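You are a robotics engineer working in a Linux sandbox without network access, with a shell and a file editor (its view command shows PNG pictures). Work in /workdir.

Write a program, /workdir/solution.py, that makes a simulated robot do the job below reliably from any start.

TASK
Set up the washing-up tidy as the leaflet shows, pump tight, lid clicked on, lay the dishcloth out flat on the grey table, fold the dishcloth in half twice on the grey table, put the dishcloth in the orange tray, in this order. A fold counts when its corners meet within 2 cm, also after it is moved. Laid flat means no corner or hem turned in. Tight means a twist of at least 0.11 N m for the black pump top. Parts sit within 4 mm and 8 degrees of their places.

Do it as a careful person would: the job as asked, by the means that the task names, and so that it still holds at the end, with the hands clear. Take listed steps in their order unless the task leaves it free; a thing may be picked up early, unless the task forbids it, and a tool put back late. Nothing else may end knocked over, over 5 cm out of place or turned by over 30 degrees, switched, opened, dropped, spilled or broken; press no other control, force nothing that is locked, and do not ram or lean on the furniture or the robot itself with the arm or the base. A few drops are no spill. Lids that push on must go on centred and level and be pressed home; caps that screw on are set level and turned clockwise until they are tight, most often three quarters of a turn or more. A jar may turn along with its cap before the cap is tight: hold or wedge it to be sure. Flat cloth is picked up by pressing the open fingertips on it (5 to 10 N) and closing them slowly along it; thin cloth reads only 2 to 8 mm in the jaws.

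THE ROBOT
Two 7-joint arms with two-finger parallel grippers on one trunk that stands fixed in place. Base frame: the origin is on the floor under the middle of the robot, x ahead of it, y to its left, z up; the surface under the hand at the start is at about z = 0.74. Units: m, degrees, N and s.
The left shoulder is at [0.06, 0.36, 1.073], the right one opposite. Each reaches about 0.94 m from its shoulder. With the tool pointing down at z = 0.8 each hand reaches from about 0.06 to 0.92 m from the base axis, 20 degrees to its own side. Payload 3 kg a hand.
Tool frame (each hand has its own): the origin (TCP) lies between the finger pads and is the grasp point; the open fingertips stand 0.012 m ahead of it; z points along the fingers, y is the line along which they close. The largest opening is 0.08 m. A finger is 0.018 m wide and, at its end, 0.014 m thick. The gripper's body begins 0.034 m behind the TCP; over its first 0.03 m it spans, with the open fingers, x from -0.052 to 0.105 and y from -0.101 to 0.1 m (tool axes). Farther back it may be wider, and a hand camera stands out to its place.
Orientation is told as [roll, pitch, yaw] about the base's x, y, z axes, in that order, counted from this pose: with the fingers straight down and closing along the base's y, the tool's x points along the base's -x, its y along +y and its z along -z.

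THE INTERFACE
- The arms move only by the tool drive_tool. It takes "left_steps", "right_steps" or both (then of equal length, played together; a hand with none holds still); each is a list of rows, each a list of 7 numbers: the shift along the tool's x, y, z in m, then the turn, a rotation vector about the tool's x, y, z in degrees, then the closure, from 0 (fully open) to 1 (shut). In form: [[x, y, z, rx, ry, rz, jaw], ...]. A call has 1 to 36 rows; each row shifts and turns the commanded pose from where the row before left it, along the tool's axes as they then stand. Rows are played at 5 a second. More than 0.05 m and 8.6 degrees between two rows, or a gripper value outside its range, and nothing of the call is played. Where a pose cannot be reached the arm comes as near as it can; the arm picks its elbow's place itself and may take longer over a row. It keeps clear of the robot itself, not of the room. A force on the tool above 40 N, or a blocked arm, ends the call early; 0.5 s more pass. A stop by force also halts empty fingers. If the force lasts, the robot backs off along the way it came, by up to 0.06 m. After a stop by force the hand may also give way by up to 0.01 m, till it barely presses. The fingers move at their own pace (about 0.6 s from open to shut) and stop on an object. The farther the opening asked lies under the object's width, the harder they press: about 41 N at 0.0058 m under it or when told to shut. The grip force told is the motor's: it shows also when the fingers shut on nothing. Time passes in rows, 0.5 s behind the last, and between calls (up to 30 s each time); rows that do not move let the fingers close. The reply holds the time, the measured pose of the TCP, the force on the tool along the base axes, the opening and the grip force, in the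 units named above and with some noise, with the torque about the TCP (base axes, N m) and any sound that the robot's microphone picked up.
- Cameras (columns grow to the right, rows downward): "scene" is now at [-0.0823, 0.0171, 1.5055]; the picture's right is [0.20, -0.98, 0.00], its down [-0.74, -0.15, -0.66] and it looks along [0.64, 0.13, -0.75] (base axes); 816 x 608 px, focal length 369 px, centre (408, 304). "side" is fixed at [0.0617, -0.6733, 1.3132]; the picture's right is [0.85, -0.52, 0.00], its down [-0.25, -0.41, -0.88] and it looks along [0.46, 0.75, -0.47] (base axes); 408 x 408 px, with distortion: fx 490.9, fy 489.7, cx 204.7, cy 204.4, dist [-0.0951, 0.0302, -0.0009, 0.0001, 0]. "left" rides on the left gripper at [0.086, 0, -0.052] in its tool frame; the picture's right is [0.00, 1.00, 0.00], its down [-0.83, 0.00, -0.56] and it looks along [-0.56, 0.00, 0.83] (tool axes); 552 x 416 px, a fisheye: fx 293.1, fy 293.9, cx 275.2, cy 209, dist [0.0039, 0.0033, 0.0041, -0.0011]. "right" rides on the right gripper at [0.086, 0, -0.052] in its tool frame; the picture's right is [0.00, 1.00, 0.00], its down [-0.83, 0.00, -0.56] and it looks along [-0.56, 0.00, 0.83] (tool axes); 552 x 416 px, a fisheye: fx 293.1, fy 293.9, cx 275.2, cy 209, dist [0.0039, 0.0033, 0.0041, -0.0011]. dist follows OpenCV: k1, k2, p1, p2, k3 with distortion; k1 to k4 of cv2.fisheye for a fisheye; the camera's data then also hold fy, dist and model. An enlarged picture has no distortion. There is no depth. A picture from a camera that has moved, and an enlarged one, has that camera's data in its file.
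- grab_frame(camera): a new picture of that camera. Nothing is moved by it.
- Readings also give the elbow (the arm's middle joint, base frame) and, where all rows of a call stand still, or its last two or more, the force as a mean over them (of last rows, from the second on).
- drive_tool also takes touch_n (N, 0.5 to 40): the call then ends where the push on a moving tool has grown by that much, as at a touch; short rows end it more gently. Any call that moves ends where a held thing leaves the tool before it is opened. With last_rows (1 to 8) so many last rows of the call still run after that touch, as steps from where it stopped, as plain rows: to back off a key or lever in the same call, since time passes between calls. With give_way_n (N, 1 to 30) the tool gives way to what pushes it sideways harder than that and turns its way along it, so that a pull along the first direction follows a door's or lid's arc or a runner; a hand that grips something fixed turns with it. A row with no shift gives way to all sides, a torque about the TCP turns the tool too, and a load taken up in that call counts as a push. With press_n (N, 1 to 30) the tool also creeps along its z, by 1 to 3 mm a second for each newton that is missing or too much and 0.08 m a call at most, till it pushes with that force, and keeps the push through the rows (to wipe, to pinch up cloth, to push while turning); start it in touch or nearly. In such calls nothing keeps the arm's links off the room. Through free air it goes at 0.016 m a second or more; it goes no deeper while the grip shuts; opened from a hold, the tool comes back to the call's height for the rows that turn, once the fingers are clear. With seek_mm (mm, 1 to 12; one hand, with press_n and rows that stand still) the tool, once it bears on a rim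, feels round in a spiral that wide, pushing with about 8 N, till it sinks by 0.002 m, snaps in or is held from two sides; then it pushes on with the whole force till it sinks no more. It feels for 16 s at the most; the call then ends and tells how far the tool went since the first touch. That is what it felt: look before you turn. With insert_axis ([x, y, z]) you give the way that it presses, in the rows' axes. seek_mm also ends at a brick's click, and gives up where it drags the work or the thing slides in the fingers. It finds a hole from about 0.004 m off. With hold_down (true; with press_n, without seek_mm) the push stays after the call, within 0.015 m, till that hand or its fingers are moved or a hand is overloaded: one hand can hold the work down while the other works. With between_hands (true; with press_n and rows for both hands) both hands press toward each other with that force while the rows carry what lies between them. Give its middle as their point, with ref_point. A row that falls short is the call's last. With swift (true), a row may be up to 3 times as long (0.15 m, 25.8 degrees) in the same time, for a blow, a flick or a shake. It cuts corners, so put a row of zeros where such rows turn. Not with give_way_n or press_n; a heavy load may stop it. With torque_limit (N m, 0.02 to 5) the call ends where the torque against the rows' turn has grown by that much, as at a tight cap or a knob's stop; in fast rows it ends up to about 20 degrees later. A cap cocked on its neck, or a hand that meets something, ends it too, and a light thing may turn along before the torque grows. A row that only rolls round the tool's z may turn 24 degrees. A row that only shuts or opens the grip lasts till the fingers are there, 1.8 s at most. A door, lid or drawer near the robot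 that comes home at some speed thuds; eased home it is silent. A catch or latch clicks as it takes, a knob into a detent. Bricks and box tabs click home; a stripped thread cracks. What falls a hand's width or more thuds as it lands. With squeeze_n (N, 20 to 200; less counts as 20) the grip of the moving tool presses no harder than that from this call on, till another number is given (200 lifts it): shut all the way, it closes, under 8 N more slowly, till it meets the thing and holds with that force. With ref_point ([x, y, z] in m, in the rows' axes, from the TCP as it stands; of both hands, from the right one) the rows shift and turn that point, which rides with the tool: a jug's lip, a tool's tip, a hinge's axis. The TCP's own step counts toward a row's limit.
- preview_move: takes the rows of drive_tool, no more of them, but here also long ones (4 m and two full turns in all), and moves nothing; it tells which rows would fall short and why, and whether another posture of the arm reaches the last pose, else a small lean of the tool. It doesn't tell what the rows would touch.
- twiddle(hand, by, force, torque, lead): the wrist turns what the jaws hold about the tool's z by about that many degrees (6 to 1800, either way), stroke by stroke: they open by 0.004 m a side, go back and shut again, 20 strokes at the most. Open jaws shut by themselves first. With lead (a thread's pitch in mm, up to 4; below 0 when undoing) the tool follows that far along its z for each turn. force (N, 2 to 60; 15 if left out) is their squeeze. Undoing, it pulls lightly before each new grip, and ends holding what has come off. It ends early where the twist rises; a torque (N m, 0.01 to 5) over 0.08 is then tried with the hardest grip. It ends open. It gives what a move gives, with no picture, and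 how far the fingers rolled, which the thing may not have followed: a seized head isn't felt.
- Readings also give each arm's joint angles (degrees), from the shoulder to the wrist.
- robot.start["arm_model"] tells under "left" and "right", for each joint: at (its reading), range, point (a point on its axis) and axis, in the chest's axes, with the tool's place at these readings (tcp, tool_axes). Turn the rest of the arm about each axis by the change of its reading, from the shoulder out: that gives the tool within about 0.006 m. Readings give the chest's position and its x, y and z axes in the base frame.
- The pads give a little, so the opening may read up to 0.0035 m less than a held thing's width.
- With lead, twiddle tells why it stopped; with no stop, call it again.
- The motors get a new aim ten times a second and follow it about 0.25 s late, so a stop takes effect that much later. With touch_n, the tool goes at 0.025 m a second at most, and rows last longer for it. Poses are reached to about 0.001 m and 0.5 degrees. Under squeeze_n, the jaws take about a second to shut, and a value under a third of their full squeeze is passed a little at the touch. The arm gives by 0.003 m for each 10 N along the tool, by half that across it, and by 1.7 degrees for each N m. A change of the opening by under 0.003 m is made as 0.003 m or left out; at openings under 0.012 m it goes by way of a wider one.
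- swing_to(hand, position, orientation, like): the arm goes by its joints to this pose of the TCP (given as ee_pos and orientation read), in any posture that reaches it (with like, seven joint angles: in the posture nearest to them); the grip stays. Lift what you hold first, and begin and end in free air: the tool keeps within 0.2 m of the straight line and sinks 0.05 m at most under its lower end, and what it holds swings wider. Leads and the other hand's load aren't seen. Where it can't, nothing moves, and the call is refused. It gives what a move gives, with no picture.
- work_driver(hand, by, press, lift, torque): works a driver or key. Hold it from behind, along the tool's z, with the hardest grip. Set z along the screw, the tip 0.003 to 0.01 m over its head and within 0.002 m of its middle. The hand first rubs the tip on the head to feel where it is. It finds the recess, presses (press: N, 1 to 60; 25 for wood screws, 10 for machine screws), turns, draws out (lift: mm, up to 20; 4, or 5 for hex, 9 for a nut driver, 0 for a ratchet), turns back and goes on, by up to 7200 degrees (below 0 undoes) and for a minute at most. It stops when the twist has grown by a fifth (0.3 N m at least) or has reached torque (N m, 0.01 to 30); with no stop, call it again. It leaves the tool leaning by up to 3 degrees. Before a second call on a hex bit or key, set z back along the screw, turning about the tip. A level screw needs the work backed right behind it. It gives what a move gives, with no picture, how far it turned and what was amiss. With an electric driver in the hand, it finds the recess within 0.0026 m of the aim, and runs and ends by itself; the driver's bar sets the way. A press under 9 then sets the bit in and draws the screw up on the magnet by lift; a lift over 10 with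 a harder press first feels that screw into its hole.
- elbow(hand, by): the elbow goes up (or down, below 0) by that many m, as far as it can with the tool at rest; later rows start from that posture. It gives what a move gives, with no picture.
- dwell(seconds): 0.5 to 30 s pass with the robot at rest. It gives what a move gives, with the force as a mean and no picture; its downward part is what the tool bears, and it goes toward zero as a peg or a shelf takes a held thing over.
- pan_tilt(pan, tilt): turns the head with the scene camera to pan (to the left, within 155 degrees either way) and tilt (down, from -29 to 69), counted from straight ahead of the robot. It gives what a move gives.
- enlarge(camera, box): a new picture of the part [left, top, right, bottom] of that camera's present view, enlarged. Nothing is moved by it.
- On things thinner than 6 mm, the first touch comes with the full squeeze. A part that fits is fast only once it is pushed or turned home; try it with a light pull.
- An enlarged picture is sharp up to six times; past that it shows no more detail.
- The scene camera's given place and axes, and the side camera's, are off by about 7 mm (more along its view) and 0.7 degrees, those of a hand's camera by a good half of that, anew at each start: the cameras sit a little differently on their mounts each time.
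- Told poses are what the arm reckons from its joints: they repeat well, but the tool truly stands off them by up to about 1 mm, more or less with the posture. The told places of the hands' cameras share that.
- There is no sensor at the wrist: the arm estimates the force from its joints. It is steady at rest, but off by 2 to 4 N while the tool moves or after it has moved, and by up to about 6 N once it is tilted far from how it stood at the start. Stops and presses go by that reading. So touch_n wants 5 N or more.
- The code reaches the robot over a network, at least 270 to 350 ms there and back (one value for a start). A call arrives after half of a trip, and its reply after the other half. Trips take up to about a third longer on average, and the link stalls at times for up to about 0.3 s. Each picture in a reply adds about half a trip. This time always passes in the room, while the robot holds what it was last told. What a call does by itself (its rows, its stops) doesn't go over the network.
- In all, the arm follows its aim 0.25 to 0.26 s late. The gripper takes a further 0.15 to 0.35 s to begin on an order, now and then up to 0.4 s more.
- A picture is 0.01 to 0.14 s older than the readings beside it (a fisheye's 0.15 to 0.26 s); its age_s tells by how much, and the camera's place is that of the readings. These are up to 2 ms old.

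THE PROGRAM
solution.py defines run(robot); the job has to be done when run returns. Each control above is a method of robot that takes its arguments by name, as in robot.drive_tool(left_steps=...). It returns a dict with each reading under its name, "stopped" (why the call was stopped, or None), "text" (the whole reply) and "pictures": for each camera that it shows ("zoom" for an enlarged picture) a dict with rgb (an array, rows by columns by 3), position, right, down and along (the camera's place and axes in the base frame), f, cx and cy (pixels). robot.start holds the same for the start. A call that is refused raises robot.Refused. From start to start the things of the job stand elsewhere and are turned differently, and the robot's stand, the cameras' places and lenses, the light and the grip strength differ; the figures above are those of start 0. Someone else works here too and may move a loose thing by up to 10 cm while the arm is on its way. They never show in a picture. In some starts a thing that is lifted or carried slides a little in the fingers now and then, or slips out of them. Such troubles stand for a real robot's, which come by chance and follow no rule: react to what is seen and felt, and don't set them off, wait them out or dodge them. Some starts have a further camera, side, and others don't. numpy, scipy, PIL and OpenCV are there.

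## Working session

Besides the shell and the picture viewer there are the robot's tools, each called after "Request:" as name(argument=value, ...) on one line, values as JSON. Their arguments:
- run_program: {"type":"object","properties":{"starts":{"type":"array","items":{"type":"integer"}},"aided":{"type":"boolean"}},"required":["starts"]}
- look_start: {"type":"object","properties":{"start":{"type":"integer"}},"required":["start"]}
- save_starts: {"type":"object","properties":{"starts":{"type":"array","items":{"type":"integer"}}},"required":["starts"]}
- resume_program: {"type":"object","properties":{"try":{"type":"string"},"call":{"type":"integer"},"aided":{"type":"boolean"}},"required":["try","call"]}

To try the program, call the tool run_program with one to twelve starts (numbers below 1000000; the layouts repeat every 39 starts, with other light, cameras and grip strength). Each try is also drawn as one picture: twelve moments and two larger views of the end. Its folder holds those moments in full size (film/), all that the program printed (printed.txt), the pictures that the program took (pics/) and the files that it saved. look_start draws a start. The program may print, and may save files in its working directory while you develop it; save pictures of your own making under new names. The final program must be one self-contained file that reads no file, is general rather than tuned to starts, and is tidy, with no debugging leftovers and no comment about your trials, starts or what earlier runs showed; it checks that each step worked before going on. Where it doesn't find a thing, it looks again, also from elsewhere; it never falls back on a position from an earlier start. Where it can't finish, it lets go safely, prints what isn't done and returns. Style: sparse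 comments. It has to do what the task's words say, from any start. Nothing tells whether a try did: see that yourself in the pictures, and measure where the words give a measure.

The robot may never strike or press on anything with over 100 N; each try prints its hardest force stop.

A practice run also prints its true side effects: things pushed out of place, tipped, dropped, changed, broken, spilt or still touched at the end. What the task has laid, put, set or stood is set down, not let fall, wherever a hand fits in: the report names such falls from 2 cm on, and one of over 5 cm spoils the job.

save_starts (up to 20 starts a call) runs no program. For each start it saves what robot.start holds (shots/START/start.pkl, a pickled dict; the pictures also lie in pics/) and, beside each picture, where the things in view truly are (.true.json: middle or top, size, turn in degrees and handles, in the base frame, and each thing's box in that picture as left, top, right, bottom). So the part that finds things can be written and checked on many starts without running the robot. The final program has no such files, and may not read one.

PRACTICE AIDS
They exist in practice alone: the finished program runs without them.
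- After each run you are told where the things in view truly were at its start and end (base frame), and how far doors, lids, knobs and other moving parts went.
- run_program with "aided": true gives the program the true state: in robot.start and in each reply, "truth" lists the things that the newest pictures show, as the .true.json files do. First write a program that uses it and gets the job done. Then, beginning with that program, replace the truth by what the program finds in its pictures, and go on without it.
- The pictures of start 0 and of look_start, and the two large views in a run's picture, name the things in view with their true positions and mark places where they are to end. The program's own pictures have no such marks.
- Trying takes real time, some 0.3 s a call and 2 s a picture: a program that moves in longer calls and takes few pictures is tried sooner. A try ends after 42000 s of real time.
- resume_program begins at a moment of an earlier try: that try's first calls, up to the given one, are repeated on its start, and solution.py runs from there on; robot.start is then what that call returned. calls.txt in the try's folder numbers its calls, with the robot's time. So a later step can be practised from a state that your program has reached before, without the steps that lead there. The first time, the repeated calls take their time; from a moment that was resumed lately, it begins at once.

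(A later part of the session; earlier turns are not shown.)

```bash
cd /workdir; cat dev/cl3.py
```

```text
# A way to take the cloth: the place down from the held hem and along it, the closing direction, the opening, where the cloth leaves the jaws,
# the hand's shift as the jaws open, and how far the way into the cloth is turned from straight down it.
Nip = namedtuple('Nip', 'down along angle opening foot shift bias')
NIPS = {'bis': Nip(0.014, 0.014, 45, 0.036, (0.027, 0.027), 0.022, 45),
        'cross': Nip(0.022, 0.022, -45, 0.046, (0.022, 0.03), 0, 45),
        'hem': Nip(0.02, 0, 90, 0.056, (0.02, 0.08), 0.028, 0)}
Pinch = namedtuple('Pinch', 'pos inward opening slack', defaults=[0])
Hold = namedtuple('Hold', 'station flip skew lean end_lean')


def cloth_truth(say=None):
    c = _LOG['truth']['dishcloth']
    if say is not None: log('CLOTH', say, c['own_corners'], c['lies_open'], c['top_z'])
    return np.array(c['own_corners']), c['lies_open']


def spins(v):
    return spin(v.reshape(-1, 3)).reshape(v.shape + (3,))


def cloth_axes(hand, style, pos, inward, share=1):
    """Closing along `inward`, leaning about that line; off the table, the tool also leans to keep the wrist in easy reach."""
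    flip, skew, lean, end_lean = np.asarray(style, float).T
    inward, lean = np.broadcast_arrays(inward + (1 - share) * skew, lean + share * (end_lean - lean))
    axes = spins(lean[..., None] * heading(inward)) @ spins((inward + flip)[..., None] * UP) @ tool_axes(0)
    wrist = pos - 0.207 * axes[..., 2] - hand.chain.points[0]
    height = pos[..., 2] - TABLE
    excess = (np.clip(norm(wrist) - 0.755, 0, 0.1) * np.clip((height - 0.04) / 0.06, 0, 1)
              - np.clip(0.29 - norm(wrist[..., :2]), 0, 0.1) * np.clip((height - 0.025) / 0.035, 0, 1))
    return spins(300 * excess[..., None] * unit(np.cross(wrist, UP))) @ axes


class Laundry:
    def __init__(self, body, room):
        self.body, self.room = body, room
        self.hands = body.left, body.right
        self.n = 0
        self.middle = room.wall - 0.459
        self.lane = self.middle - 0.16
        self.near = max(room.front + 0.025, 0.34)
        self.centre = vec(self.near + 0.165, self.lane, TABLE)
        self.holds = {}
        self.offset = np.zeros(3)

    def solids(self):
        return self.room.solids('cloth', *self.ignored)
    ignored = ()

    def park(self, hand):
        pos = vec(0.4, self.lane + 0.36 * hand.side, 1.08)
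        if norm(hand.pos - pos) > 0.03:
            options = [(pos, tool_axes(yaw), abs(yaw) / 50, None) for yaw in (0, -20, 20)]
            hand.swing(hand.stations(options, self.solids(), hand.gap, 0.0), self.solids())

    def look(self, hand):
        self.body.call('grab_frame', camera=hand.name)

    def scene(self, tag):
        self.body.call('enlarge', camera='scene', box=[300, 190, 620, 430])
        C, op = cloth_truth(tag)
        o = (self.hands[0].pos + self.hands[1].pos) / 2
        log('STATE', tag, op, ' '.join('(%4.0f %4.0f %4.0f)' % tuple(q) for q in 1000 * (C - at_height(o, o[2] if 'hang' in tag else TABLE + .001))))
        return C, op

    def view(self, hand, centre, distance, leans=(0, 10, 20), yaws=np.arange(-180, 180, 15.0)):
        self.park(hand.other)
        hand.swing(hand.stations(viewpoints(centre, distance, leans, yaws), self.room.solids(), hand.gap, 0.0), self.room.solids())
        return View(self.body.call('enlarge', camera=hand.name, box=[110, 0, 440, 295])['pictures']['zoom'])

    def survey(self, tag, centre=None, distance=0.45):
        centre = self.centre if centre is None else centre
        view = self.view(self.body.right, centre, distance)
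        C, op = cloth_truth(tag)
        outline = Outline(view, centre)
        outline.corners = [outline.corner(t) for t in outline.tips()] if tag.startswith('pass') else []
        near = [C[c.number] - c.pos for c in outline.corners if c.misfit < 0.14 and norm((C[c.number] - c.pos)[:2]) < 0.012 and C[c.number, 2] < TABLE + 0.005]
        if near: self.offset = at_height(np.median(near, 0), 0)
        log('   offset', self.offset, len(near))
        im = outline.image[..., ::-1].astype(np.uint8).copy(); self.n += 1
        px = lambda p: (int((outline.grid[0, 0, 1] - p[1]) * 1000), int((outline.grid[0, 0, 0] - p[0]) * 1000))
        for i, c in enumerate(C - self.offset): cv2.circle(im, px(c), 2, (0, 0, 255), -1); cv2.putText(im, str(i), px(c), 0, 0.5, (0, 255, 255))
        cv2.putText(im, '%s %.2f' % (tag, op), (85, 110), 0, 0.7, (0, 255, 255), 2)
        cv2.imwrite('top%02d.png' % self.n, im[70:530, 70:530])
        return outline

    def tray_grips(self, pose):
        ahead = max((s * pose.axes[:, 1] for s in (1, -1)), key=lambda a: a[0])
        return at_height(pose.pos - 0.1185 * ahead, TABLE + 0.02), bearing(ahead)

    def slide_tray(self, goal):
        hand, room = self.body.right, self.room
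        rim, yaw = self.tray_grips(room.things['tray'])
        end, end_yaw = self.tray_grips(goal)
        hand.set_gap(0.03)
        options = [(rim, tool_axes(yaw + turn, pitch), abs(pitch) / 10, None) for turn in (-90, 90) for pitch in (0, -15, 15)]
        stations = hand.stations(options, room.solids('cloth', 'tray'), 0.03, 0.07)
        corner = vec(min(rim[0], end[0]), (end if end[0] > rim[0] else rim)[1], rim[2])
        way = np.vstack([np.linspace(rim, corner, 4), np.linspace(corner, end, 10)])
        turned = np.r_[np.linspace(0, 1, 4), np.ones(10)] if end[0] > rim[0] else np.r_[np.zeros(4), np.linspace(0, 1, 10)]
        axes = spins(turned[:, None, None] * (end_yaw - yaw) * UP) @ np.array([s.axes for s in stations])
        q, fine = hand.chain.follow(np.array([s.q for s in stations]), np.broadcast_to(way[:, None], axes.shape[:-1]), axes)
        extra = 20 * ~fine.all(0) + np.maximum(15 - hand.chain.leeway(q).min(0), 0) / 5 + crowding(clearance(room.solids('cloth', 'tray')[1:], hand.hull(q)).min(0))
        stations = sorted((s._replace(cost=s.cost + e) for s, e in zip(stations, extra)), key=lambda s: s.cost); log('   tray cost %.1f' % stations[0].cost)
        station = hand.swing(stations, room.solids('cloth'))
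        hand.move(station.pos, touch_n=8)
        hand.set_gap(0)
        axes = spin((end_yaw - yaw) * UP) @ station.axes
        self.duet({hand: [(corner, axes if end[0] > rim[0] else station.axes), (end, axes)]}, step=0.025, turn=4, check=False)
        hand.set_gap(0.03)
        hand.move(hand.pos + 0.1 * UP)
        room.things['tray'] = goal

    def finger(self, pos, yaws):
        """Brings the shut fingertips of the better placed hand to just over a point."""
        low = at_height(pos, TABLE + 0.021)
        options = [(low, tool_axes(yaw), 0, None) for yaw in yaws]
        found = [(s[0].cost + 3 * hand.side * (self.lane - pos[1]), hand.side, s) for hand in self.hands for s in [hand.stations(options, self.solids(), 0.0, 0.08, alone=True)] if s]
        if not found: raise Trouble('the cloth cannot be reached')
        _, side, stations = min(found, key=lambda f: f[0])
        hand = self.hands[side < 0]
        self.park(hand.other)
        hand.set_gap(0)
        hand.swing(stations, self.solids())
        hand.move(at_height(pos, TABLE + 0.03))
        return hand

    def tug(self, pos, shift):
        hand = self.finger(pos, bearing(shift) + np.array([0, 180, 30, -30, 150, -150]))
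        self.bear({hand: pos}, 4)
        hand.move(hand.aim.pos + shift, step=0.008)
        self.rise([hand])

    def sweep(self, pos, inward, variant):
        at = lambda s, z: at_height(pos + (s + 0.009) * heading(inward), TABLE + 0.012 + z)
        hand = self.finger(at(0.05, 0), [inward, inward + 180])
        way = [(0.05, 0.004), (0.034, 0.004), (0.02, 0.012), (0.008, 0.012), (-0.008, 0.007)] if variant else [(0.05, 0.004), (0.02, 0.004), (0.006, 0.006), (-0.008, 0.006)]
        self.duet({hand: [(at(*p), None) for p in way]}, step=0.005, check=False)
        self.bear({hand: hand.aim.pos}, 5)
        self.rise([hand])

    def plan(self, pinches, courses):
        """Postures from which the hands can pinch and then follow their courses of (position, closing direction, share)."""
        solids, plans = self.solids(), []
        for hand, pinch in pinches.items():
            low = at_height(pinch.pos, TABLE + 0.021)
            styles = lattice([-90, 90], np.linspace(-pinch.slack, pinch.slack, 5 if pinch.slack else 1), [0, -15, 15, -30, 30], [0])
            options = [(low, axes, abs(style[1]) / 20 + abs(style[2]) / 15, tuple(style[:3])) for style, axes in zip(styles, cloth_axes(hand, styles, low, pinch.inward, 0))]
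            stations = hand.stations(options, solids, pinch.opening, 0.07, alone=True, keep=len(options))
            stations = [s for i, s in enumerate(stations) if sum(s.tag == t.tag for t in stations[:i]) < 2]
            holds = [Hold(s, *s.tag, lean) for s in stations for lean in (0, -15, 15, -30, 30) if abs(lean - s.tag[2]) <= (30 if pinch.slack else 15)]
            if not holds:
                return 99, None
            pos, *rest = (np.array(column)[:, None] for column in zip((low, pinch.inward, 0), *courses[hand]))
            axes = cloth_axes(hand, [h[1:] for h in holds], pos, *rest)
            q, fine = hand.chain.follow(np.array([h.station.q for h in holds]), np.broadcast_to(pos, axes.shape[:-1]), axes)
            cost = (np.array([h.station.cost + (abs(h.end_lean) + abs(h.end_lean - h.lean)) / 30 for h in holds])
                    + np.maximum(20 - hand.chain.leeway(q).min(0), 0) / 10 + np.maximum(50 - q[..., 3].min(0), 0) / 6
                    + 20 * (1 - fine.mean(0)) + 20 * ~fine.all(0))
            order = np.argsort(cost)
            keep = [i for n, i in enumerate(order) if sum(holds[i][1:4] == holds[j][1:4] for j in order[:n]) < (1 if pinch.slack else 4)][:36]
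            hulls = hand.hull(q[np.r_[0:len(q) - 1:2, -1]][:, keep])
            room = clearance(solids[1:], hulls).min(0)
            plans.append(([holds[i] for i in keep], cost[keep] + crowding(room / 2) + 20 * (room < 0.003), hulls))
        (firsts, first_cost, first_hulls), (seconds, second_cost, second_hulls) = plans
        apart = np.array([separation(first_hulls[:, i, None], second_hulls).min(0) for i in range(len(firsts))])
        cost = first_cost[:, None] + second_cost + crowding(apart / 2) + 40 * (apart < 0.004)
        i, j = np.unravel_index(cost.argmin(), cost.shape)
        return cost[i, j], dict(zip(pinches, (firsts[i], seconds[j])))

    def pinch(self, pinches, holds, force=7):
        """The hands hover, go down and pinch; returns those that hold cloth."""
        self.holds = holds
        self.body.play({h: [(h.aim.pos, h.aim.axes, 1 - p.opening / OPEN)] for h, p in pinches.items()})
        middle = np.mean([p.pos for p in pinches.values()], 0)
        for hand in sorted(pinches, key=lambda h: h.side):
            if hand.side < 0: self.park(hand.other)
            station = holds[hand].station
            aside = station.above + 0.04 * unit(at_height(station.pos - middle, 0)) + 0.02 * UP
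            q = hand.chain.approach(station.q, aside, station.axes, 5)
            if norm(hand.chain.pose(q)[0] - aside) < 0.001 and q[3] > 30:
                station = station._replace(above=aside, q=q)
            hand.swing([station], self.solids())
            p = pinches[hand]; log('   pinch', hand.name, p.pos, 'dir %.0f' % p.inward, np.array(holds[hand][1:]), 'yaw %.0f' % (bearing(-station.axes[:, 0])), np.round(hand.q))
        self.duet({h: [(s.above, s.axes), (at_height(s.pos, TABLE + 0.034 + self.thick), s.axes), (at_height(s.pos, TABLE + 0.026 + self.thick), s.axes)] for h, (s, *_) in holds.items()}, step=0.025)
        if force: self.bear({h: s.pos for h, (s, *_) in holds.items()}, force)
        else: self.duet({h: [(at_height(s.pos, TABLE + 0.0135 + self.thick + 0.009 * norm(h.axes[:2, 2])), s.axes)] for h, (s, *_) in holds.items()}, step=0.005)
        self.body.play({h: [(h.aim.pos, h.aim.axes, 1 - (0.014 + share * (p.opening - 0.014)) * (share > 0) / OPEN) for share in np.linspace(1, 0, 9)[1:]] for h, p in pinches.items()})
        if any(h.gap > 0.012 for h in holds):
            self.body.play({h: h.path(count=2) for h in holds})
        log('   HELD', [(h.name[0], h.gap) for h in holds])
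        return [h for h in holds if h.gap > 0.0012]
    thick = 0

    def bear(self, places, force):
        """Sets the fingertips down at these places till each hand bears on the table with about that force."""
        rest = {h: h.force[2] for h in places}
        heights = {h: TABLE + 0.0135 + 0.009 * norm(h.axes[:2, 2]) + self.thick - GIVE * force * 0.7 for h in places}
        for attempt in range(4):
            ways = {h: h.path(at_height(p, heights[h]), count=1 if attempt else 4) for h, p in places.items()}
            self.body.play({h: way + way[-1:] for h, way in ways.items()})
            missing = {h: force - (h.force[2] - rest[h] + (h.pos[2] - heights[h]) / GIVE) / 2 for h in places}
            log('   bear', [(round(h.force[2] - rest[h], 1), round((h.pos[2] - heights[h]) / GIVE, 1)) for h in places])
            if max(np.abs(list(missing.values()))) < 0.3 * force + 0.5:
                break
            heights = {h: heights[h] - GIVE * missing[h] for h in places}

    def follow(self, courses, **options):
        return self.duet({h: [(p, cloth_axes(h, self.holds[h][1:], p, *rest)) for p, *rest in course]
                          for h, course in courses.items()}, **options)

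    def duet(self, ways, step=0.03, turn=7.0, check=True, **options):
        paths = {hand: [] for hand in ways}
        for goals in zip(*ways.values()):
            starts = {hand: paths[hand][-1] if paths[hand] else hand.aim for hand in ways}
            count = max(len(hand.path(*goal, step, turn, start=starts[hand])) for hand, goal in zip(ways, goals))
            for hand, goal in zip(ways, goals):
                paths[hand] += hand.path(*goal, step, turn, count, starts[hand])
        Q = {}
        if check:
            S = {}
            for hand, poses in paths.items():
                q, fine = hand.chain.follow(hand.q, np.array([p[0] for p in poses]), np.array([p[1] for p in poses]))
                S[hand] = hand.spheres(q); Q[hand] = q[-1]
                room = clearance(self.solids()[1:], S[hand]).min()
                if not fine.all() or room < 0.005: log('   WARN', hand.name, 'fine %.2f' % fine.mean(), 'room %.3f' % room, np.round(q[-1]))
            if len(S) == 2:
                gap = min(clearance([cluster(a)], b) for a, b in zip(*S.values()))
                if gap < 0.01: log('   WARN hands %.3f' % gap)
        reply = self.body.play(paths, **options)
        for h, q in Q.items():
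            if np.abs(q - h.q).max() > 6 and not reply['stopped']: log('   DRIFT', h.name, np.round(q), np.round(h.q))
        return reply

    def let_go(self, shifts, openings, pulls=None):
        """Opens by degrees while each hand shifts, so that the finger on the cloth's side stays where it is."""
        shares = np.linspace(0, 1, 6)
        paths = {h: [(h.aim.pos + lagging * shift, h.aim.axes, 1 - max(share * openings[h], 0.014) / OPEN)
< truncated lines 238-291 >
...) / 2
            lifts[hand] = [(middle - 0.03 * UP + arm * max(0.92 * span, 0.19), pinch.inward, 0)] + [
                (middle + s * (top - middle) + spin(s * wrap(90 - bearing(across)) * UP) @ arm * max(0.92 * span, 0.205), pinch.inward + s * turn, s) for s in np.linspace(0, 1, 9)[1:]]
            out = vec(0, hand.side * (edge - sum(n.foot[1] for n in nips.values())) / 2, 0)
            courses[hand] = lifts[hand] + [(p + out, closing[hand], 1) for p in [top, *way, at_height(way[-1] + nips[hand].shift * heading(180 * (not away)), TABLE + 0.02)]]
        cost, holds = self.plan(pinches, courses)
        return cost + 4 * (not away), (pinches, holds, lifts, top, closing, away, nips, edge)

    def spread(self, plan, shaking):
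        left, right = self.hands
        pinches, holds, lifts, top, closing, away, nips, edge = plan
        if len(self.pinch(pinches, holds, 8)) < 2:
            return self.give_up(pinches)
        if norm(left.pos - right.pos) < 0.19:
            self.duet({h: [(h.pos + 0.015 * UP, None)] for h in pinches}, check=False)
            if self.follow({h: lift[:1] for h, lift in lifts.items()}, step=0.005, touch_n=7)['stopped']:
                log('   TOO SHORT'); return self.give_up(pinches)
        else:
            self.follow({h: lift[:1] for h, lift in lifts.items()})
        self.follow({h: lift[1:] for h, lift in lifts.items()}, step=0.048, turn=8.4)
        if min(left.gap, right.gap) > 0.0008:
            self.duet({h: [(top + vec(0, 0.21 * h.side, 0), None)] for h in pinches}, step=0.0035, touch_n=5, check=False)
        span = norm(left.pos - right.pos)
        log('   SPAN %.3f edge %.3f' % (span, span + sum(n.foot[1] for n in nips.values())), 'away' if away else 'toward')
        ahead = heading(180 * (not away))
        way = self.laying(sum(CLOTH) - edge - 0.022, 0.036, self.lane, 'edge' if away else 'toward')
        bar = lambda points, slack=0.002: {h: [(p + vec(0, (span / 2 - slack) * h.side, 0), closing[h], 1) for p in points] for h in pinches}
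        for attempt in range(2):
            self.scene('hang')
            self.follow(bar(way), step=0.03)
            C, op = self.scene('laid')
            far = np.argsort(C @ ahead)[:2]
            if attempt or not shaking or op > 0.93 and abs(norm(C[far[0]] - C[far[1]]) - edge) < 0.012 and C[far, 2].max() < TABLE + 0.012: break
            self.follow(bar([at_height(way[-1] - 0.06 * ahead, TABLE + 0.15), top], 0.008), step=0.045)
            self.scene('hang0')
            self.shake(); log('   SHAKEN', left.gap, right.gap)
        self.bear({h: h.aim.pos for h in pinches}, 4)
        self.let_go({h: -nips[h].shift * heading(closing[h]) for h in pinches}, {h: nips[h].opening + 0.002 for h in pinches},
                    {h: 0.01 * ahead + vec(0, 0.003 * h.side, 0) for h in pinches})
        self.rise(self.hands)
        return True

    def plan_drape(self, points, opening, way):
        """Pinches across the line through the two points, lifts, turns that line along y and follows the way."""
        plans, middle = [], np.mean(points, 0)
        for first, second in (points, points[::-1]):
            swing = wrap(90 - bearing(first - second))
            if abs(swing) > 115: continue
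            high = at_height(middle, way[0][2])
            stops = [(at_height(middle, z), 0) for z in np.linspace(TABLE + 0.045, high[2], 3)[:2]] + [(high + s * (way[0] - high), s) for s in np.linspace(0, 1, 7)] + [(p, 1) for p in way[1:]]
            pinches = {h: Pinch(p, -swing, opening) for h, p in zip(self.hands, (first, second))}
            courses = {h: [(p + spin(s * swing * UP) @ (pinch.pos - middle), (s - 1) * swing, min(n / 8, 1)) for n, (p, s) in enumerate(stops)] for h, pinch in pinches.items()}
            cost, holds = self.plan(pinches, courses)
            plans.append((cost, pinches, holds, courses))
        log('   drape options', [round(p[0], 1) for p in plans])
        return min(plans, key=lambda p: p[0])

    def drape(self, tag, plan, force, least, shift, again=()):
        cost, pinches, holds, courses = plan
        hands = list(pinches)
        self.pinch(pinches, holds, force)
        if min(h.gap for h in hands) < least:
            self.give_up(pinches); return False
        self.follow({h: c[:9] for h, c in courses.items()}, step=0.03)
        self.scene(tag + ' hang')
        self.follow({h: c[9:] for h, c in courses.items()}, step=0.02)
        self.scene(tag + ' laid')
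        half = norm(hands[0].aim.pos - hands[1].aim.pos) / 2
        for name, way in again:
            bar = lambda points: {h: [(p + vec(0, half * h.side, 0), 0, 1) for p in points] for h in hands}
            self.follow(bar([at_height(hands[0].aim.pos / 2 + hands[1].aim.pos / 2 - vec(0.05, 0, 0), way[0][2]), way[0]]), step=0.035)
            if 'shake' in name: self.shake()
            self.follow(bar(way[1:]), step=0.02)
            self.scene(tag + ' laid ' + name)
        for h in hands: self.look(h)
        self.left_at = [at_height(h.pos, TABLE) for h in hands]
        if shift < 0:
            self.bear({h: h.aim.pos for h in hands}, 4)
        self.let_go({h: vec(abs(shift), 0, 0) for h in hands}, {h: 0.04 if shift < 0 else 0.03 for h in hands})
        self.rise(hands)
        return True


def fake_quad(q, stage): return q


def spread_of(C): return norm(C[:, None] - C).max()


def hem_point(outline, start, toward, reach):
    """The place on the outline `reach` short of the point nearest `toward`, coming from `start`."""
    n = len(outline.edge)
    i, j = (norm((outline.edge - p)[:, :2]).argmin() for p in (start, toward))
    sense = 1 if (j - i) % n < n / 2 else -1
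    arc = outline.edge[(i + sense * np.arange((sense * (j - i)) % n + 1)) % n]
    ok = np.flatnonzero((norm(arc - arc[-1]) > reach) & (norm(arc - arc[0]) < 0.225))
    if not len(ok): return None
    p = arc[ok[-1]]
    near = (outline.mask > 0) & (norm(outline.grid - p) < 0.018)
    return Tip(p, bearing(outline.grid[near].mean(0) - p), 0.5)


def gather_views(job, room):
    left, right = job.hands
    parts = np.mean([p.pos for n, p in room.things.items() if n not in ('tray', 'leaflet')], 0); parts[2] = TABLE
    heap = at_height(room.cloth[:, :3].mean(0), TABLE)
    for hand, centre, distance, leans, yaws in [(left, parts, 0.46, (0, 10), (0, -15, 15)), (left, parts, 0.4, (15, 5, 25), (90, 75, 105, 60)),
                                                (left, heap, 0.35, (20, 10), (-60, -45, -75)), (left, parts, 0.4, (10, 0), (-165, -150, -180, -135)),
                                                (right, heap, 0.35, (20, 10), (60, 45, 75)), (right, heap, 0.35, (10, 0), (165, 150, 180, 135)), (right, heap, 0.35, (10, 0), (-60, -45, -75, -30))]:
        try: job.view(hand, centre, distance, leans, yaws)
        except Trouble as e: log('   no view', hand.name, yaws, e)


def run(robot):
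    body, room = Body(robot), Room()
    eyes = TrueEyes(body, room)
    k = STARTS.index(start_no())
    try:
        job = Laundry(body, room)
        job.park(body.left); job.park(body.right); eyes.look('scene')
        gather_views(job, room)
        home = room.things['tray']
        job.slide_tray(upright((min(room.front + 0.45, 0.825) + 0.12, job.middle - 0.33, TABLE), 90))
        centre = room.cloth[:, :3].mean(0); room.cloth = np.zeros((0, 4))
        passes, tugs, swept = 0, 0, 0
        for attempt in range(11):
            outline = job.survey('pass%d' % attempt, centre if passes == 0 else None)
            C, op = cloth_truth()
            sheet = Sheet(outline) if op > 0.7 else None
            if sheet and sheet.misfit > 0.26: sheet = None
            off = norm((C - job.offset - sheet.place(CORNERS))[:, :2]) if sheet else np.ones(4)
            z = C[:, 2] - TABLE - 0.001
            log('RESULT pass', passes, op, norm(C - np.roll(C, 1, 0)).round(3), 'z', (z * 1000).round(), *(['off', (off * 1000).round(), 'misfit %.3f' % sheet.misfit, (sheet.missing() * 1e6).round()] if sheet else []))
            raised = [i for i in range(4) if z[i] > 0.0045 and off[i] < 0.045]
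            if op >= 0.94 and raised and swept < 2 and (swept == 0 or off[raised].max() > 0.012):
                for i in raised:
                    log('CHOSEN sweep', i, (k + swept) % 2)
                    p = sheet.place(CORNERS[i]); job.sweep(p + job.offset, bearing(sheet.place(CORNERS[i] + 0.04 * heading(45 + 90 * i)[:2]) - p), (k + swept) % 2)
                swept += 1
                continue
            if op >= 0.975 and off.max() < 0.012 or passes >= 3 and op >= 0.97 and off.max() < 0.02 or passes == 4 or attempt == 10: break
            clean = {}
            for i in range(4):
                near = [c for c in outline.corners if norm((C[i] - job.offset - c.pos)[:2]) < 0.012 and c.misfit < 0.21]
                if sheet and off[i] < 0.012:
                    clean[i] = Tip(at_height(C[i], TABLE), bearing(sheet.place(CORNERS[i] + 0.04 * heading(45 + 90 * i)[:2]) - sheet.place(CORNERS[i])), 0.08)
                elif near and z[i] < 0.014:
                    clean[i] = Tip(at_height(C[i], TABLE), near[0].inward, near[0].misfit)
            log('   clean', {i: round(t.fill, 2) for i, t in clean.items()})
            if passes == 0 and tugs < 2 and (tugs == 0 or 2 not in clean):
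                p = at_height(C[2], TABLE)
                near = (outline.mask > 0) & (norm(outline.grid + job.offset - p) < 0.025)
                out = unit(at_height(p - outline.centre, 0)) + (0.7 if k % 2 else 0.3) * unit(at_height(p - C[1], 0))
                log('CHOSEN tug', unit(out).round(2)); tugs += 1
                job.tug(p + 0.016 * unit(at_height(outline.grid[near].mean(0) + job.offset - p, 0)), (0.05 if k % 4 < 2 else 0.075) * unit(out))
                continue
            pairs = []
            for i in range(4):
                j = (i + 1) % 4; edge = CLOTH[i % 2]; nip = lambda n: 'bis' if n % 2 else 'cross'
                if i in clean and j in clean:
                    pairs.append((3 - 4 * clean[i].fill - 4 * clean[j].fill, [(clean[i], nip(i), i), (clean[j], nip(j), j)], edge))
                for a, b in ((i, j), (j, i)):
                    if a in clean and b not in clean and norm(C[a] - C[b]) > 0.13:
                        for reach in (0.06, 0.03):
                            tip = hem_point(outline, C[a] - job.offset, C[b] - job.offset, reach)
                            if tip and norm(tip.pos - C[a]) > 0.13:
                                pairs.append((2 * norm(tip.pos - C[a]) - 4 * clean[a].fill, [(clean[a], nip(a), a), (tip._replace(pos=tip.pos + job.offset), 'hem', b)], edge)); break
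            tips = outline.tips()
            for a in tips:
                for b in tips:
                    if norm(a.pos - b.pos) > 0.16 and a.pos[1] > b.pos[1]:
                        pairs.append((4 * norm(a.pos - b.pos) - 2.5, [(t._replace(pos=t.pos + job.offset), 'hem', None) for t in (a, b)], CLOTH[0]))
            pairs.sort(key=lambda p: -p[0])
            plans = []
            for score, ends, edge in pairs[:6]:
                for order in (ends, ends[::-1]):
                    cost, plan = job.plan_spread([e[0] for e in order], [NIPS[e[1]] for e in order], outline.centre, edge, 10 if sheet else 25)
                    if plan: log('   option', [e[1:] for e in order], 'score %.2f cost %.1f' % (score, cost))
                    if plan and plan[1]: plans.append((cost - 12 * score, [e[1:] for e in order], plan))
                if plans and score < 1.5 + pairs[0][0] - 2.5 and min(p[0] for p in plans) + 12 * score < 15: break
            if not plans: raise Trouble('no pair')
            _, chosen, plan = min(plans, key=lambda p: p[0])
            log('CHOSEN', chosen, 'away' if plan[5] else 'toward')
            if job.spread(plan, k % 3 != 0): passes += 1; swept = 0
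        if op < 0.9: return

        # fold 1
        for attempt in range(2):
            sheet = Sheet(outline)
            points = sheet.place([(0.02, 0.165), (0.255, 0.165)]) + job.offset
            way = lambda mode: job.laying(0.155, 0.022, job.lane, mode)
            if job.drape('f1', job.plan_drape(points, 0.058, way('edge')), 8, 0.0012, 0.016, [(m, way(m)) for m in ('ramp', 'edge')] if k % 4 == 0 else ()): break
            outline = job.survey('missed')
        else: return
        place = vec(job.near + 0.085, job.lane, TABLE)
        outline = job.survey('fold1', place, distance=0.38); C, op = cloth_truth()
        log('RESULT fold1', (norm(C[:, None] - C) + np.eye(4)).min(1).round(3), op, _LOG['truth']['dishcloth']['top_z'])

        # fold 2
        opening = [0.058, 0.066][k % 2]; force = 8
        y = job.middle - 0.08
        for attempt in range(3):
            quad = fake_quad(outline.quad(), 1) + job.offset
            mids = (quad + np.roll(quad, -1, 0)) / 2
            a, b = mids[mids[:, 0].argmin()], mids[mids[:, 0].argmax()]
            u = unit(b - a)
            job.thick = 0.002
            way = lambda mode: job.laying(0.125, 0.024, y, mode)
            plan = job.plan_drape(np.array([a + 0.018 * u, b - 0.024 * u]), opening, way('edge'))
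            again = [[('ramp', way('ramp')), ('edge', way('edge'))], [('edge', way('edge'))], []][k % 3]
            if job.drape('f2', plan, force, 0.0031 if attempt < 2 else 0.001, [0, 0, 0.016][k // 2 % 3], again): break
            outline = job.survey('missed', place, distance=0.38); opening = [0.07, 0.056][attempt % 2]; force = 11
        else: return
        place = vec(job.near + 0.07, y, TABLE)
        outline = job.survey('fold2', place, distance=0.34); C, op = cloth_truth()
        log('RESULT fold2', '%.3f' % spread_of(C), ((C - C.mean(0))[:, :2] * 1000).round().tolist(), op, _LOG['truth']['dishcloth']['top_z'])

        # carry
        rim, y = max(room.front + 0.02, 0.42), job.middle - 0.275
        job.slide_tray(upright((rim + 0.12, y, TABLE), 90))
        job.thick = 0.005; job.ignored = ('tray',)
        way = [vec(rim + x, y, TABLE + h) for x, h in [(-0.045, 0.17), (-0.045, 0.133), (0.03, 0.13), (0.1, 0.085), (0.15, 0.042), (0.17, 0.028)]]
        for attempt in range(2):
            force, opening = [(0, 0.066), (6, 0.062)][(k + attempt) % 2]
            plan = job.plan_drape(np.array(job.left_at) + vec(0.002, 0, 0), opening, way)
            if job.drape('carry', plan, force, 0.0031 if attempt == 0 else 0.001, [0.016, -0.02][k // 2 % 2]): break
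        job.survey('moved', room.things['tray'].pos, distance=0.34); C, op = cloth_truth()
        log('RESULT moved', '%.3f' % spread_of(C), ((C - C.mean(0))[:, :2] * 1000).round().tolist(), op, _LOG['truth']['dishcloth']['top_z'])
        job.slide_tray(home)
        job.survey('home', room.things['tray'].pos, distance=0.34); C, op = cloth_truth()
        log('RESULT home', '%.3f' % spread_of(C))
    except Trouble as e:
        log('TROUBLE', e); print('TROUBLE', e)


STARTS = [11, 15, 16, 14, 9, 0, 1, 2, 3, 10, 7, 8]
```

```bash
cd /workdir; sed -n 232,296p dev/cl3.py; cat dev/x0.py dev/x1.py dev/x.py dev/bx.sh
```

```text
        return reply

    def let_go(self, shifts, openings, pulls=None):
        """Opens by degrees while each hand shifts, so that the finger on the cloth's side stays where it is."""
        shares = np.linspace(0, 1, 6)
        paths = {h: [(h.aim.pos + lagging * shift, h.aim.axes, 1 - max(share * openings[h], 0.014) / OPEN)
                     for lagging, share in zip(shares, [*shares[1:], 1])] for h, shift in shifts.items()}
        if pulls:
            for h, path in paths.items():
                path += [(path[-1][0] + s * pulls[h], *path[-1][1:]) for s in np.linspace(0, 1, 5)]
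        self.body.play(paths)

    def rise(self, hands):
        middle = np.mean([h.aim.pos for h in hands], 0)
        self.duet({h: [(at_height(h.aim.pos, max(h.aim.pos[2] + 0.02, TABLE + 0.06)), None),
                       (at_height(h.aim.pos + 0.02 * unit(h.aim.pos - middle), max(h.aim.pos[2] + 0.04, TABLE + 0.11)), None)] for h in hands}, check=False)

    def give_up(self, pinches):
        self.let_go({h: np.zeros(3) for h in pinches}, {h: p.opening for h, p in pinches.items()}); self.rise(list(pinches))

    def laying(self, drop, low, y, mode):
        """Way of the hands that lays down what hangs `drop` below them."""
        front, near = self.room.front, self.near
        if mode == 'edge':
            back, end, sunk = front - (0.06 if front > 0.28 else 0.04), near + drop + 0.005, np.clip(0.4 * drop, 0.065, 0.12)
            profile = [(back, drop + 0.06), (back, sunk), (front + 0.03, sunk - 0.005), (end - 0.04, low + 0.015), (end, low)]
        elif mode == 'ramp':
            back, end = near - 0.05, near + drop + 0.05
            profile = [(back, drop + 0.06), (back, drop + 0.035), (back + 0.12, drop - 0.025), (end - 0.03, low + 0.015), (end, low)]
        else:
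            back, end = min(front + 0.44, 0.81, near + drop + 0.13), near + 0.02
            profile = [(back, drop + 0.06), (back, drop + 0.025), (back - 0.07, drop - 0.02), (end + 0.04, low + 0.03), (end, low)]
        corners = np.array([vec(x, y, TABLE + h) for x, h in profile])
        return [corners[0]] + [p for a, b in zip(corners, corners[1:]) for p in np.linspace(a, b, 2 + int(norm(b - a) / 0.09))[1:]]

    def shake(self):
        shifts = [0.07, -0.07] * 3 + [0, 0, 0]
        self.body.play({h: [(h.aim.pos + vec(s, 0, 0), h.aim.axes, h.jaw) for s in shifts] for h in self.hands}, swift=True)

    def plan_spread(self, tips, nips, centre, edge, slack):
        left, right = self.hands
        across = at_height(tips[0].pos - tips[1].pos, 0)
        swing = wrap(90 - bearing(across))
        if abs(swing) > 115:
            return 99, None
        away = (centre - tips[0].pos) @ np.cross(across, UP) < 0
        nips, pinches, senses = dict(zip(self.hands, nips)), {}, {}
        for hand, tip in zip(self.hands, tips):
            nip, senses[hand] = nips[hand], hand.side * (1 if away else -1)
            down = tip.inward - nip.bias * senses[hand]
            pinches[hand] = Pinch(tip.pos + nip.down * heading(down) + nip.along * heading(down + 90 * senses[hand]), down + senses[hand] * nip.angle, nip.opening, slack)
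        across = pinches[left].pos - pinches[right].pos
        middle, span = at_height(pinches[right].pos + across / 2, TABLE + 0.1), norm(across)
        way = self.laying(sum(CLOTH) - edge - 0.022, 0.036, self.lane, 'edge' if away else 'toward')
        top = vec(np.clip(middle[0] - 0.1 * away, self.near + 0.08, 0.62), self.lane, 1.11)
        closing, lifts, courses = {}, {}, {}
        for hand, pinch in pinches.items():
            turn = swing + wrap(180 * away + senses[hand] * nips[hand].angle - pinch.inward - swing)
            closing[hand] = pinch.inward + turn
            arm = hand.side * unit(across) / 2
            lifts[hand] = [(middle - 0.03 * UP + arm * max(0.92 * span, 0.19), pinch.inward, 0)] + [
                (middle + s * (top - middle) + spin(s * wrap(90 - bearing(across)) * UP) @ arm * max(0.92 * span, 0.205), pinch.inward + s * turn, s) for s in np.linspace(0, 1, 9)[1:]]
            out = vec(0, hand.side * (edge - sum(n.foot[1] for n in nips.values())) / 2, 0)
            courses[hand] = lifts[hand] + [(p + out, closing[hand], 1) for p in [top, *way, at_height(way[-1] + nips[hand].shift * heading(180 * (not away)), TABLE + 0.02)]]
        cost, holds = self.plan(pinches, courses)
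def setup(robot):
    resumed(robot)
    body, room = Body(robot), Room()
    robot.start.pop('pictures', None)
    eyes = TrueEyes(body, room); eyes.look('scene')
    t = next(t for t in __import__('json').load(open('/workdir/shots/%d/pics/000_scene.true.json' % (start_no() % 39)))['things'] if t['name'] == 'grey table')
    eyes.take({'truth': [t]}, None)
    room.cloth = np.zeros((0, 4))
    return body, room, Laundry(body, room)


def state(job, tag):
    job.body.call('grab_frame', camera='scene')
    C, op = cloth_truth()
    D = norm(C[:, None] - C) * 1000
    print('%-12s open %.2f top %2.0f' % (tag, op, 1000 * (_LOG['truth']['dishcloth']['top_z'] - TABLE)), ' '.join('(%4.0f %4.0f %3.0f)' % tuple(q) for q in 1000 * (C - TABLE * UP)),
          '| 03 %.0f 12 %.0f 01 %.0f 32 %.0f max %.0f' % (D[0, 3], D[1, 2], D[0, 1], D[3, 2], D.max()))
    return C


def peek(job, hand, target, frm, lean=50, distance=0.24, park=False):
    """Oblique close-up from the bearing `frm`."""
    options = []
    for l in (lean, lean - 10, lean - 20):
        for d in (0, 15, -15, 30, -30):
            for axes in (tool_axes(frm + 180 + d, 22 - l), tool_axes(frm + d, 22 + l)):
                options.append((target - axes @ (distance * CLEAR_SIGHT + LENS_AT), axes, abs(l - lean) / 10 + abs(d) / 15, None))
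    try:
        if park: job.park(hand.other)
        hand.swing(hand.stations(options, job.room.solids(), hand.gap, 0.0), job.room.solids())
    except Trouble as e:
        print('no peek', e); return
    p = job.body.call('enlarge', camera=hand.name, box=[110, 0, 440, 295])['pictures']['zoom']
    job.n += 1; cv2.imwrite('top%02d.png' % job.n, cv2.resize(np.asarray(p['rgb'])[..., ::-1], (460, 460)))


def iron(job, hand, points, yaw, gap, force):
    """Presses at each point; the jaws close along yaw."""
    hand.set_gap(gap)
    options = [(at_height(points[0], TABLE + 0.03), tool_axes(yaw + t), 0, None) for t in (-90, 90)]
    hand.swing(hand.stations(options, job.solids(), gap, 0.06), job.solids())
    way = []
    for p in points:
        low = TABLE + 0.0135 + job.thick - GIVE * force
        way += [(at_height(p, TABLE + 0.052), None), (at_height(p, TABLE + 0.024), None), (at_height(p, low), None), (at_height(p, low), None), (at_height(p, TABLE + 0.052), None)]
    job.duet({hand: way}, step=0.012, check=False)
    job.rise([hand])


def solo(job, hand, pos, inward, opening, force):
    options = [(at_height(pos, TABLE + 0.021), tool_axes(inward + t), 0, None) for t in (-90, 90)]
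    hand.set_gap(opening)
    hand.swing(hand.stations(options, job.solids(), opening, 0.07), job.solids())
    job.duet({hand: [(at_height(pos, TABLE + 0.034 + job.thick), None), (at_height(pos, TABLE + 0.026 + job.thick), None)]}, step=0.025)
    job.bear({hand: pos}, force)
    job.body.play({hand: [(hand.aim.pos, hand.aim.axes, 1 - (0.014 + share * (opening - 0.014)) * (share > 0) / OPEN) for share in np.linspace(1, 0, 9)[1:]]})
    if hand.gap > 0.012: hand.move(count=2)
    print('held', hand.gap)
def close(job, hands, opening, shut):
    last = max(shut, 0.014)
    gaps = list(np.linspace(opening, last, 8)[1:]) + [shut]
    job.body.play({h: [(h.aim.pos, h.aim.axes, 1 - g / OPEN) for g in gaps] for h in hands})
    if any(h.gap > shut + 0.012 for h in hands): job.body.play({h: h.path(count=2) for h in hands})


def gather(job, places, steps):
    """steps: (opening, force, shut)"""
    hands = list(places)
    for n, (opening, force, shut) in enumerate(steps):
        if n:
            job.body.play({h: [(at_height(h.aim.pos, TABLE + 0.02), h.aim.axes, h.jaw)] * 2 + [(at_height(h.aim.pos, TABLE + 0.02), h.aim.axes, 1 - opening / OPEN)] * 4 for h in hands})
        job.bear(places, force)
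        close(job, hands, opening, shut)
    print('   held', [h.gap for h in hands])


def hover(job, pinches, holds):
    job.holds = holds
    job.body.play({h: [(h.aim.pos, h.aim.axes, 1 - p.opening / OPEN)] for h, p in pinches.items()})
    middle = np.mean([p.pos for p in pinches.values()], 0)
    for hand in sorted(pinches, key=lambda h: h.side):
        if hand.side < 0: job.park(hand.other)
        station = holds[hand].station
        aside = station.above + 0.04 * unit(at_height(station.pos - middle, 0)) + 0.02 * UP
        q = hand.chain.approach(station.q, aside, station.axes, 5)
        hand.swing([station._replace(above=aside, q=q)], job.solids())
    job.duet({h: [(s.above, s.axes), (at_height(s.pos, TABLE + 0.034), s.axes), (at_height(s.pos, TABLE + 0.026), s.axes)] for h, (s, *_) in holds.items()}, step=0.025)


def drag(job, hand, pos, shift, force):
    hand.set_gap(0)
    job.duet({hand: [(at_height(pos, TABLE + 0.07), None), (at_height(pos, TABLE + 0.03), None)]}, check=False)
    job.bear({hand: pos}, force)
    job.duet({hand: [(hand.aim.pos + shift, None)]}, step=0.004, check=False)
    hand.move(hand.aim.pos + 0.06 * UP, step=0.015)


def snap(job, hand, tag):
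    p = job.body.call('enlarge', camera=hand.name, box=[165, 205, 385, 415])['pictures']['zoom']
    im = cv2.resize(np.clip(np.asarray(p['rgb'])[..., ::-1] * 1.5, 0, 255).astype(np.uint8), (330, 330))
    cv2.putText(im, tag + ' %.1f' % (1000 * hand.gap), (4, 320), 0, 0.6, (0, 255, 255), 2)
    job.n += 1; cv2.imwrite('top%02d.png' % job.n, im)


def jaws(job, hand, gaps):
    job.body.play({hand: [(hand.aim.pos, hand.aim.axes, 1 - g / OPEN) for g in gaps]})


def rel(job, tag):
    job.body.call('grab_frame', camera='scene')
    C, op = cloth_truth()
    P = C[[1, 2, 3, 0]]; o = min((h.pos for h in job.hands), key=lambda p: p[0])
    print('%-9s top %3.0f  x' % (tag, 1000 * (_LOG['truth']['dishcloth']['top_z'] - TABLE)), np.round(1000 * (P[:, 0] - o[0])), 'y', np.round(1000 * (P[:, 1] - o[1])), 'z', np.round(1000 * (P[:, 2] - TABLE)), 'max %.0f' % (1000 * spread_of(C)), 'gaps', [h.gap for h in job.hands])
    return C


def run(robot):
    body, room, job = setup(robot)
    left, right = job.hands
    depths, opening = (0.02, 0.125), 0.078
    C = state(job, 'fold1')
    job.thick = 0.002
    a, b = (C[0] + C[3]) / 2, (C[1] + C[2]) / 2
    u = unit(at_height(b - a, 0)); v = np.cross(UP, u); v *= np.sign(v[0])
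    points = np.array([at_height((a + b) / 2 + d * v, TABLE) for d in depths])
    mid = points.mean(0)
    pinches = {h: Pinch(p, bearing(u), opening) for h, p in zip(job.hands, points)}
    courses = {h: [(p.pos + vec(0, y, z), p.inward, 1) for y, z in ((0, 0.1), (0.12, 0.16), (-0.09, 0.03))] for h, p in pinches.items()}
    cost, holds = job.plan(pinches, courses)
    print({h.name: (p.pos.round(3).tolist(), np.array(holds[h][1:])) for h, p in pinches.items()})
    hover(job, pinches, holds)
    job.bear({h: p.pos for h, p in pinches.items()}, 8)
    at = lambda y, z, roll: {h: [(p.pos + vec(0, y, z), spin(vec(roll, 0, 0)) @ holds[h].station.axes)] for h, p in pinches.items()}
    def go(*stops, step=0.02):
        ways = [at(*s) for s in stops]
        job.duet({h: [w[h][0] for w in ways] for h in pinches}, step=step)
    def both(gaps):
        body.play({h: [(h.aim.pos, h.aim.axes, 1 - g / OPEN) for g in gaps] for h in pinches})
    both([0.07, 0.062, 0.054, 0.046, 0.038, 0.03, 0.024, 0.02, 0.02])
    go((0, 0.022, 0), step=0.003); both([0.014, 0, 0])
    snap(job, left, 'shut'); rel(job, 'shut')
    go((0, 0.14, 0), (0.14, 0.17, 0), step=0.03)
    rel(job, 'hang')
    go((0.14, 0.135, 10), (0.06, 0.09, 35), (0.01, 0.06, 40)); rel(job, 'at60'); snap(job, left, '60')
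    go((-0.04, 0.038, 30)); rel(job, 'at38'); snap(job, left, '38')
    go((-0.09, 0.022, 18)); rel(job, 'at22'); snap(job, left, '22')
    both([0.014, 0.022, 0.03, 0.03]); rel(job, 'opened'); snap(job, left, 'opened')
    go((-0.11, 0.08, 18)); rel(job, 'free'); snap(job, left, 'free')
    go((-0.09, 0.022, 18)); both([0.022, 0.014, 0, 0]); rel(job, 'regrip'); snap(job, left, 'regrip')
    go((-0.09, 0.14, 0), (0.14, 0.16, 0), step=0.03); rel(job, 'hang')
    go((0.14, 0.135, 10), (0.06, 0.09, 25), (0.01, 0.06, 25), (-0.04, 0.036, 20), (-0.09, 0.02, 0)); rel(job, 'at20'); snap(job, left, '20')
    both([0.014, 0.022, 0.03, 0.03]); go((-0.09, 0.08, 0)); rel(job, 'free'); snap(job, left, 'free')
    print('ended', time.strftime('%H:%M:%S'))
cd /workdir; python3 dev/build.py src/a_core.py src/b_room.py src/c_view.py dev/aided.py src/e_sheet.py dev/cl4.py dev/x0.py dev/x1.py dev/x.py; python3 -c "import ast;ast.parse(open('solution.py').read())"; date
```

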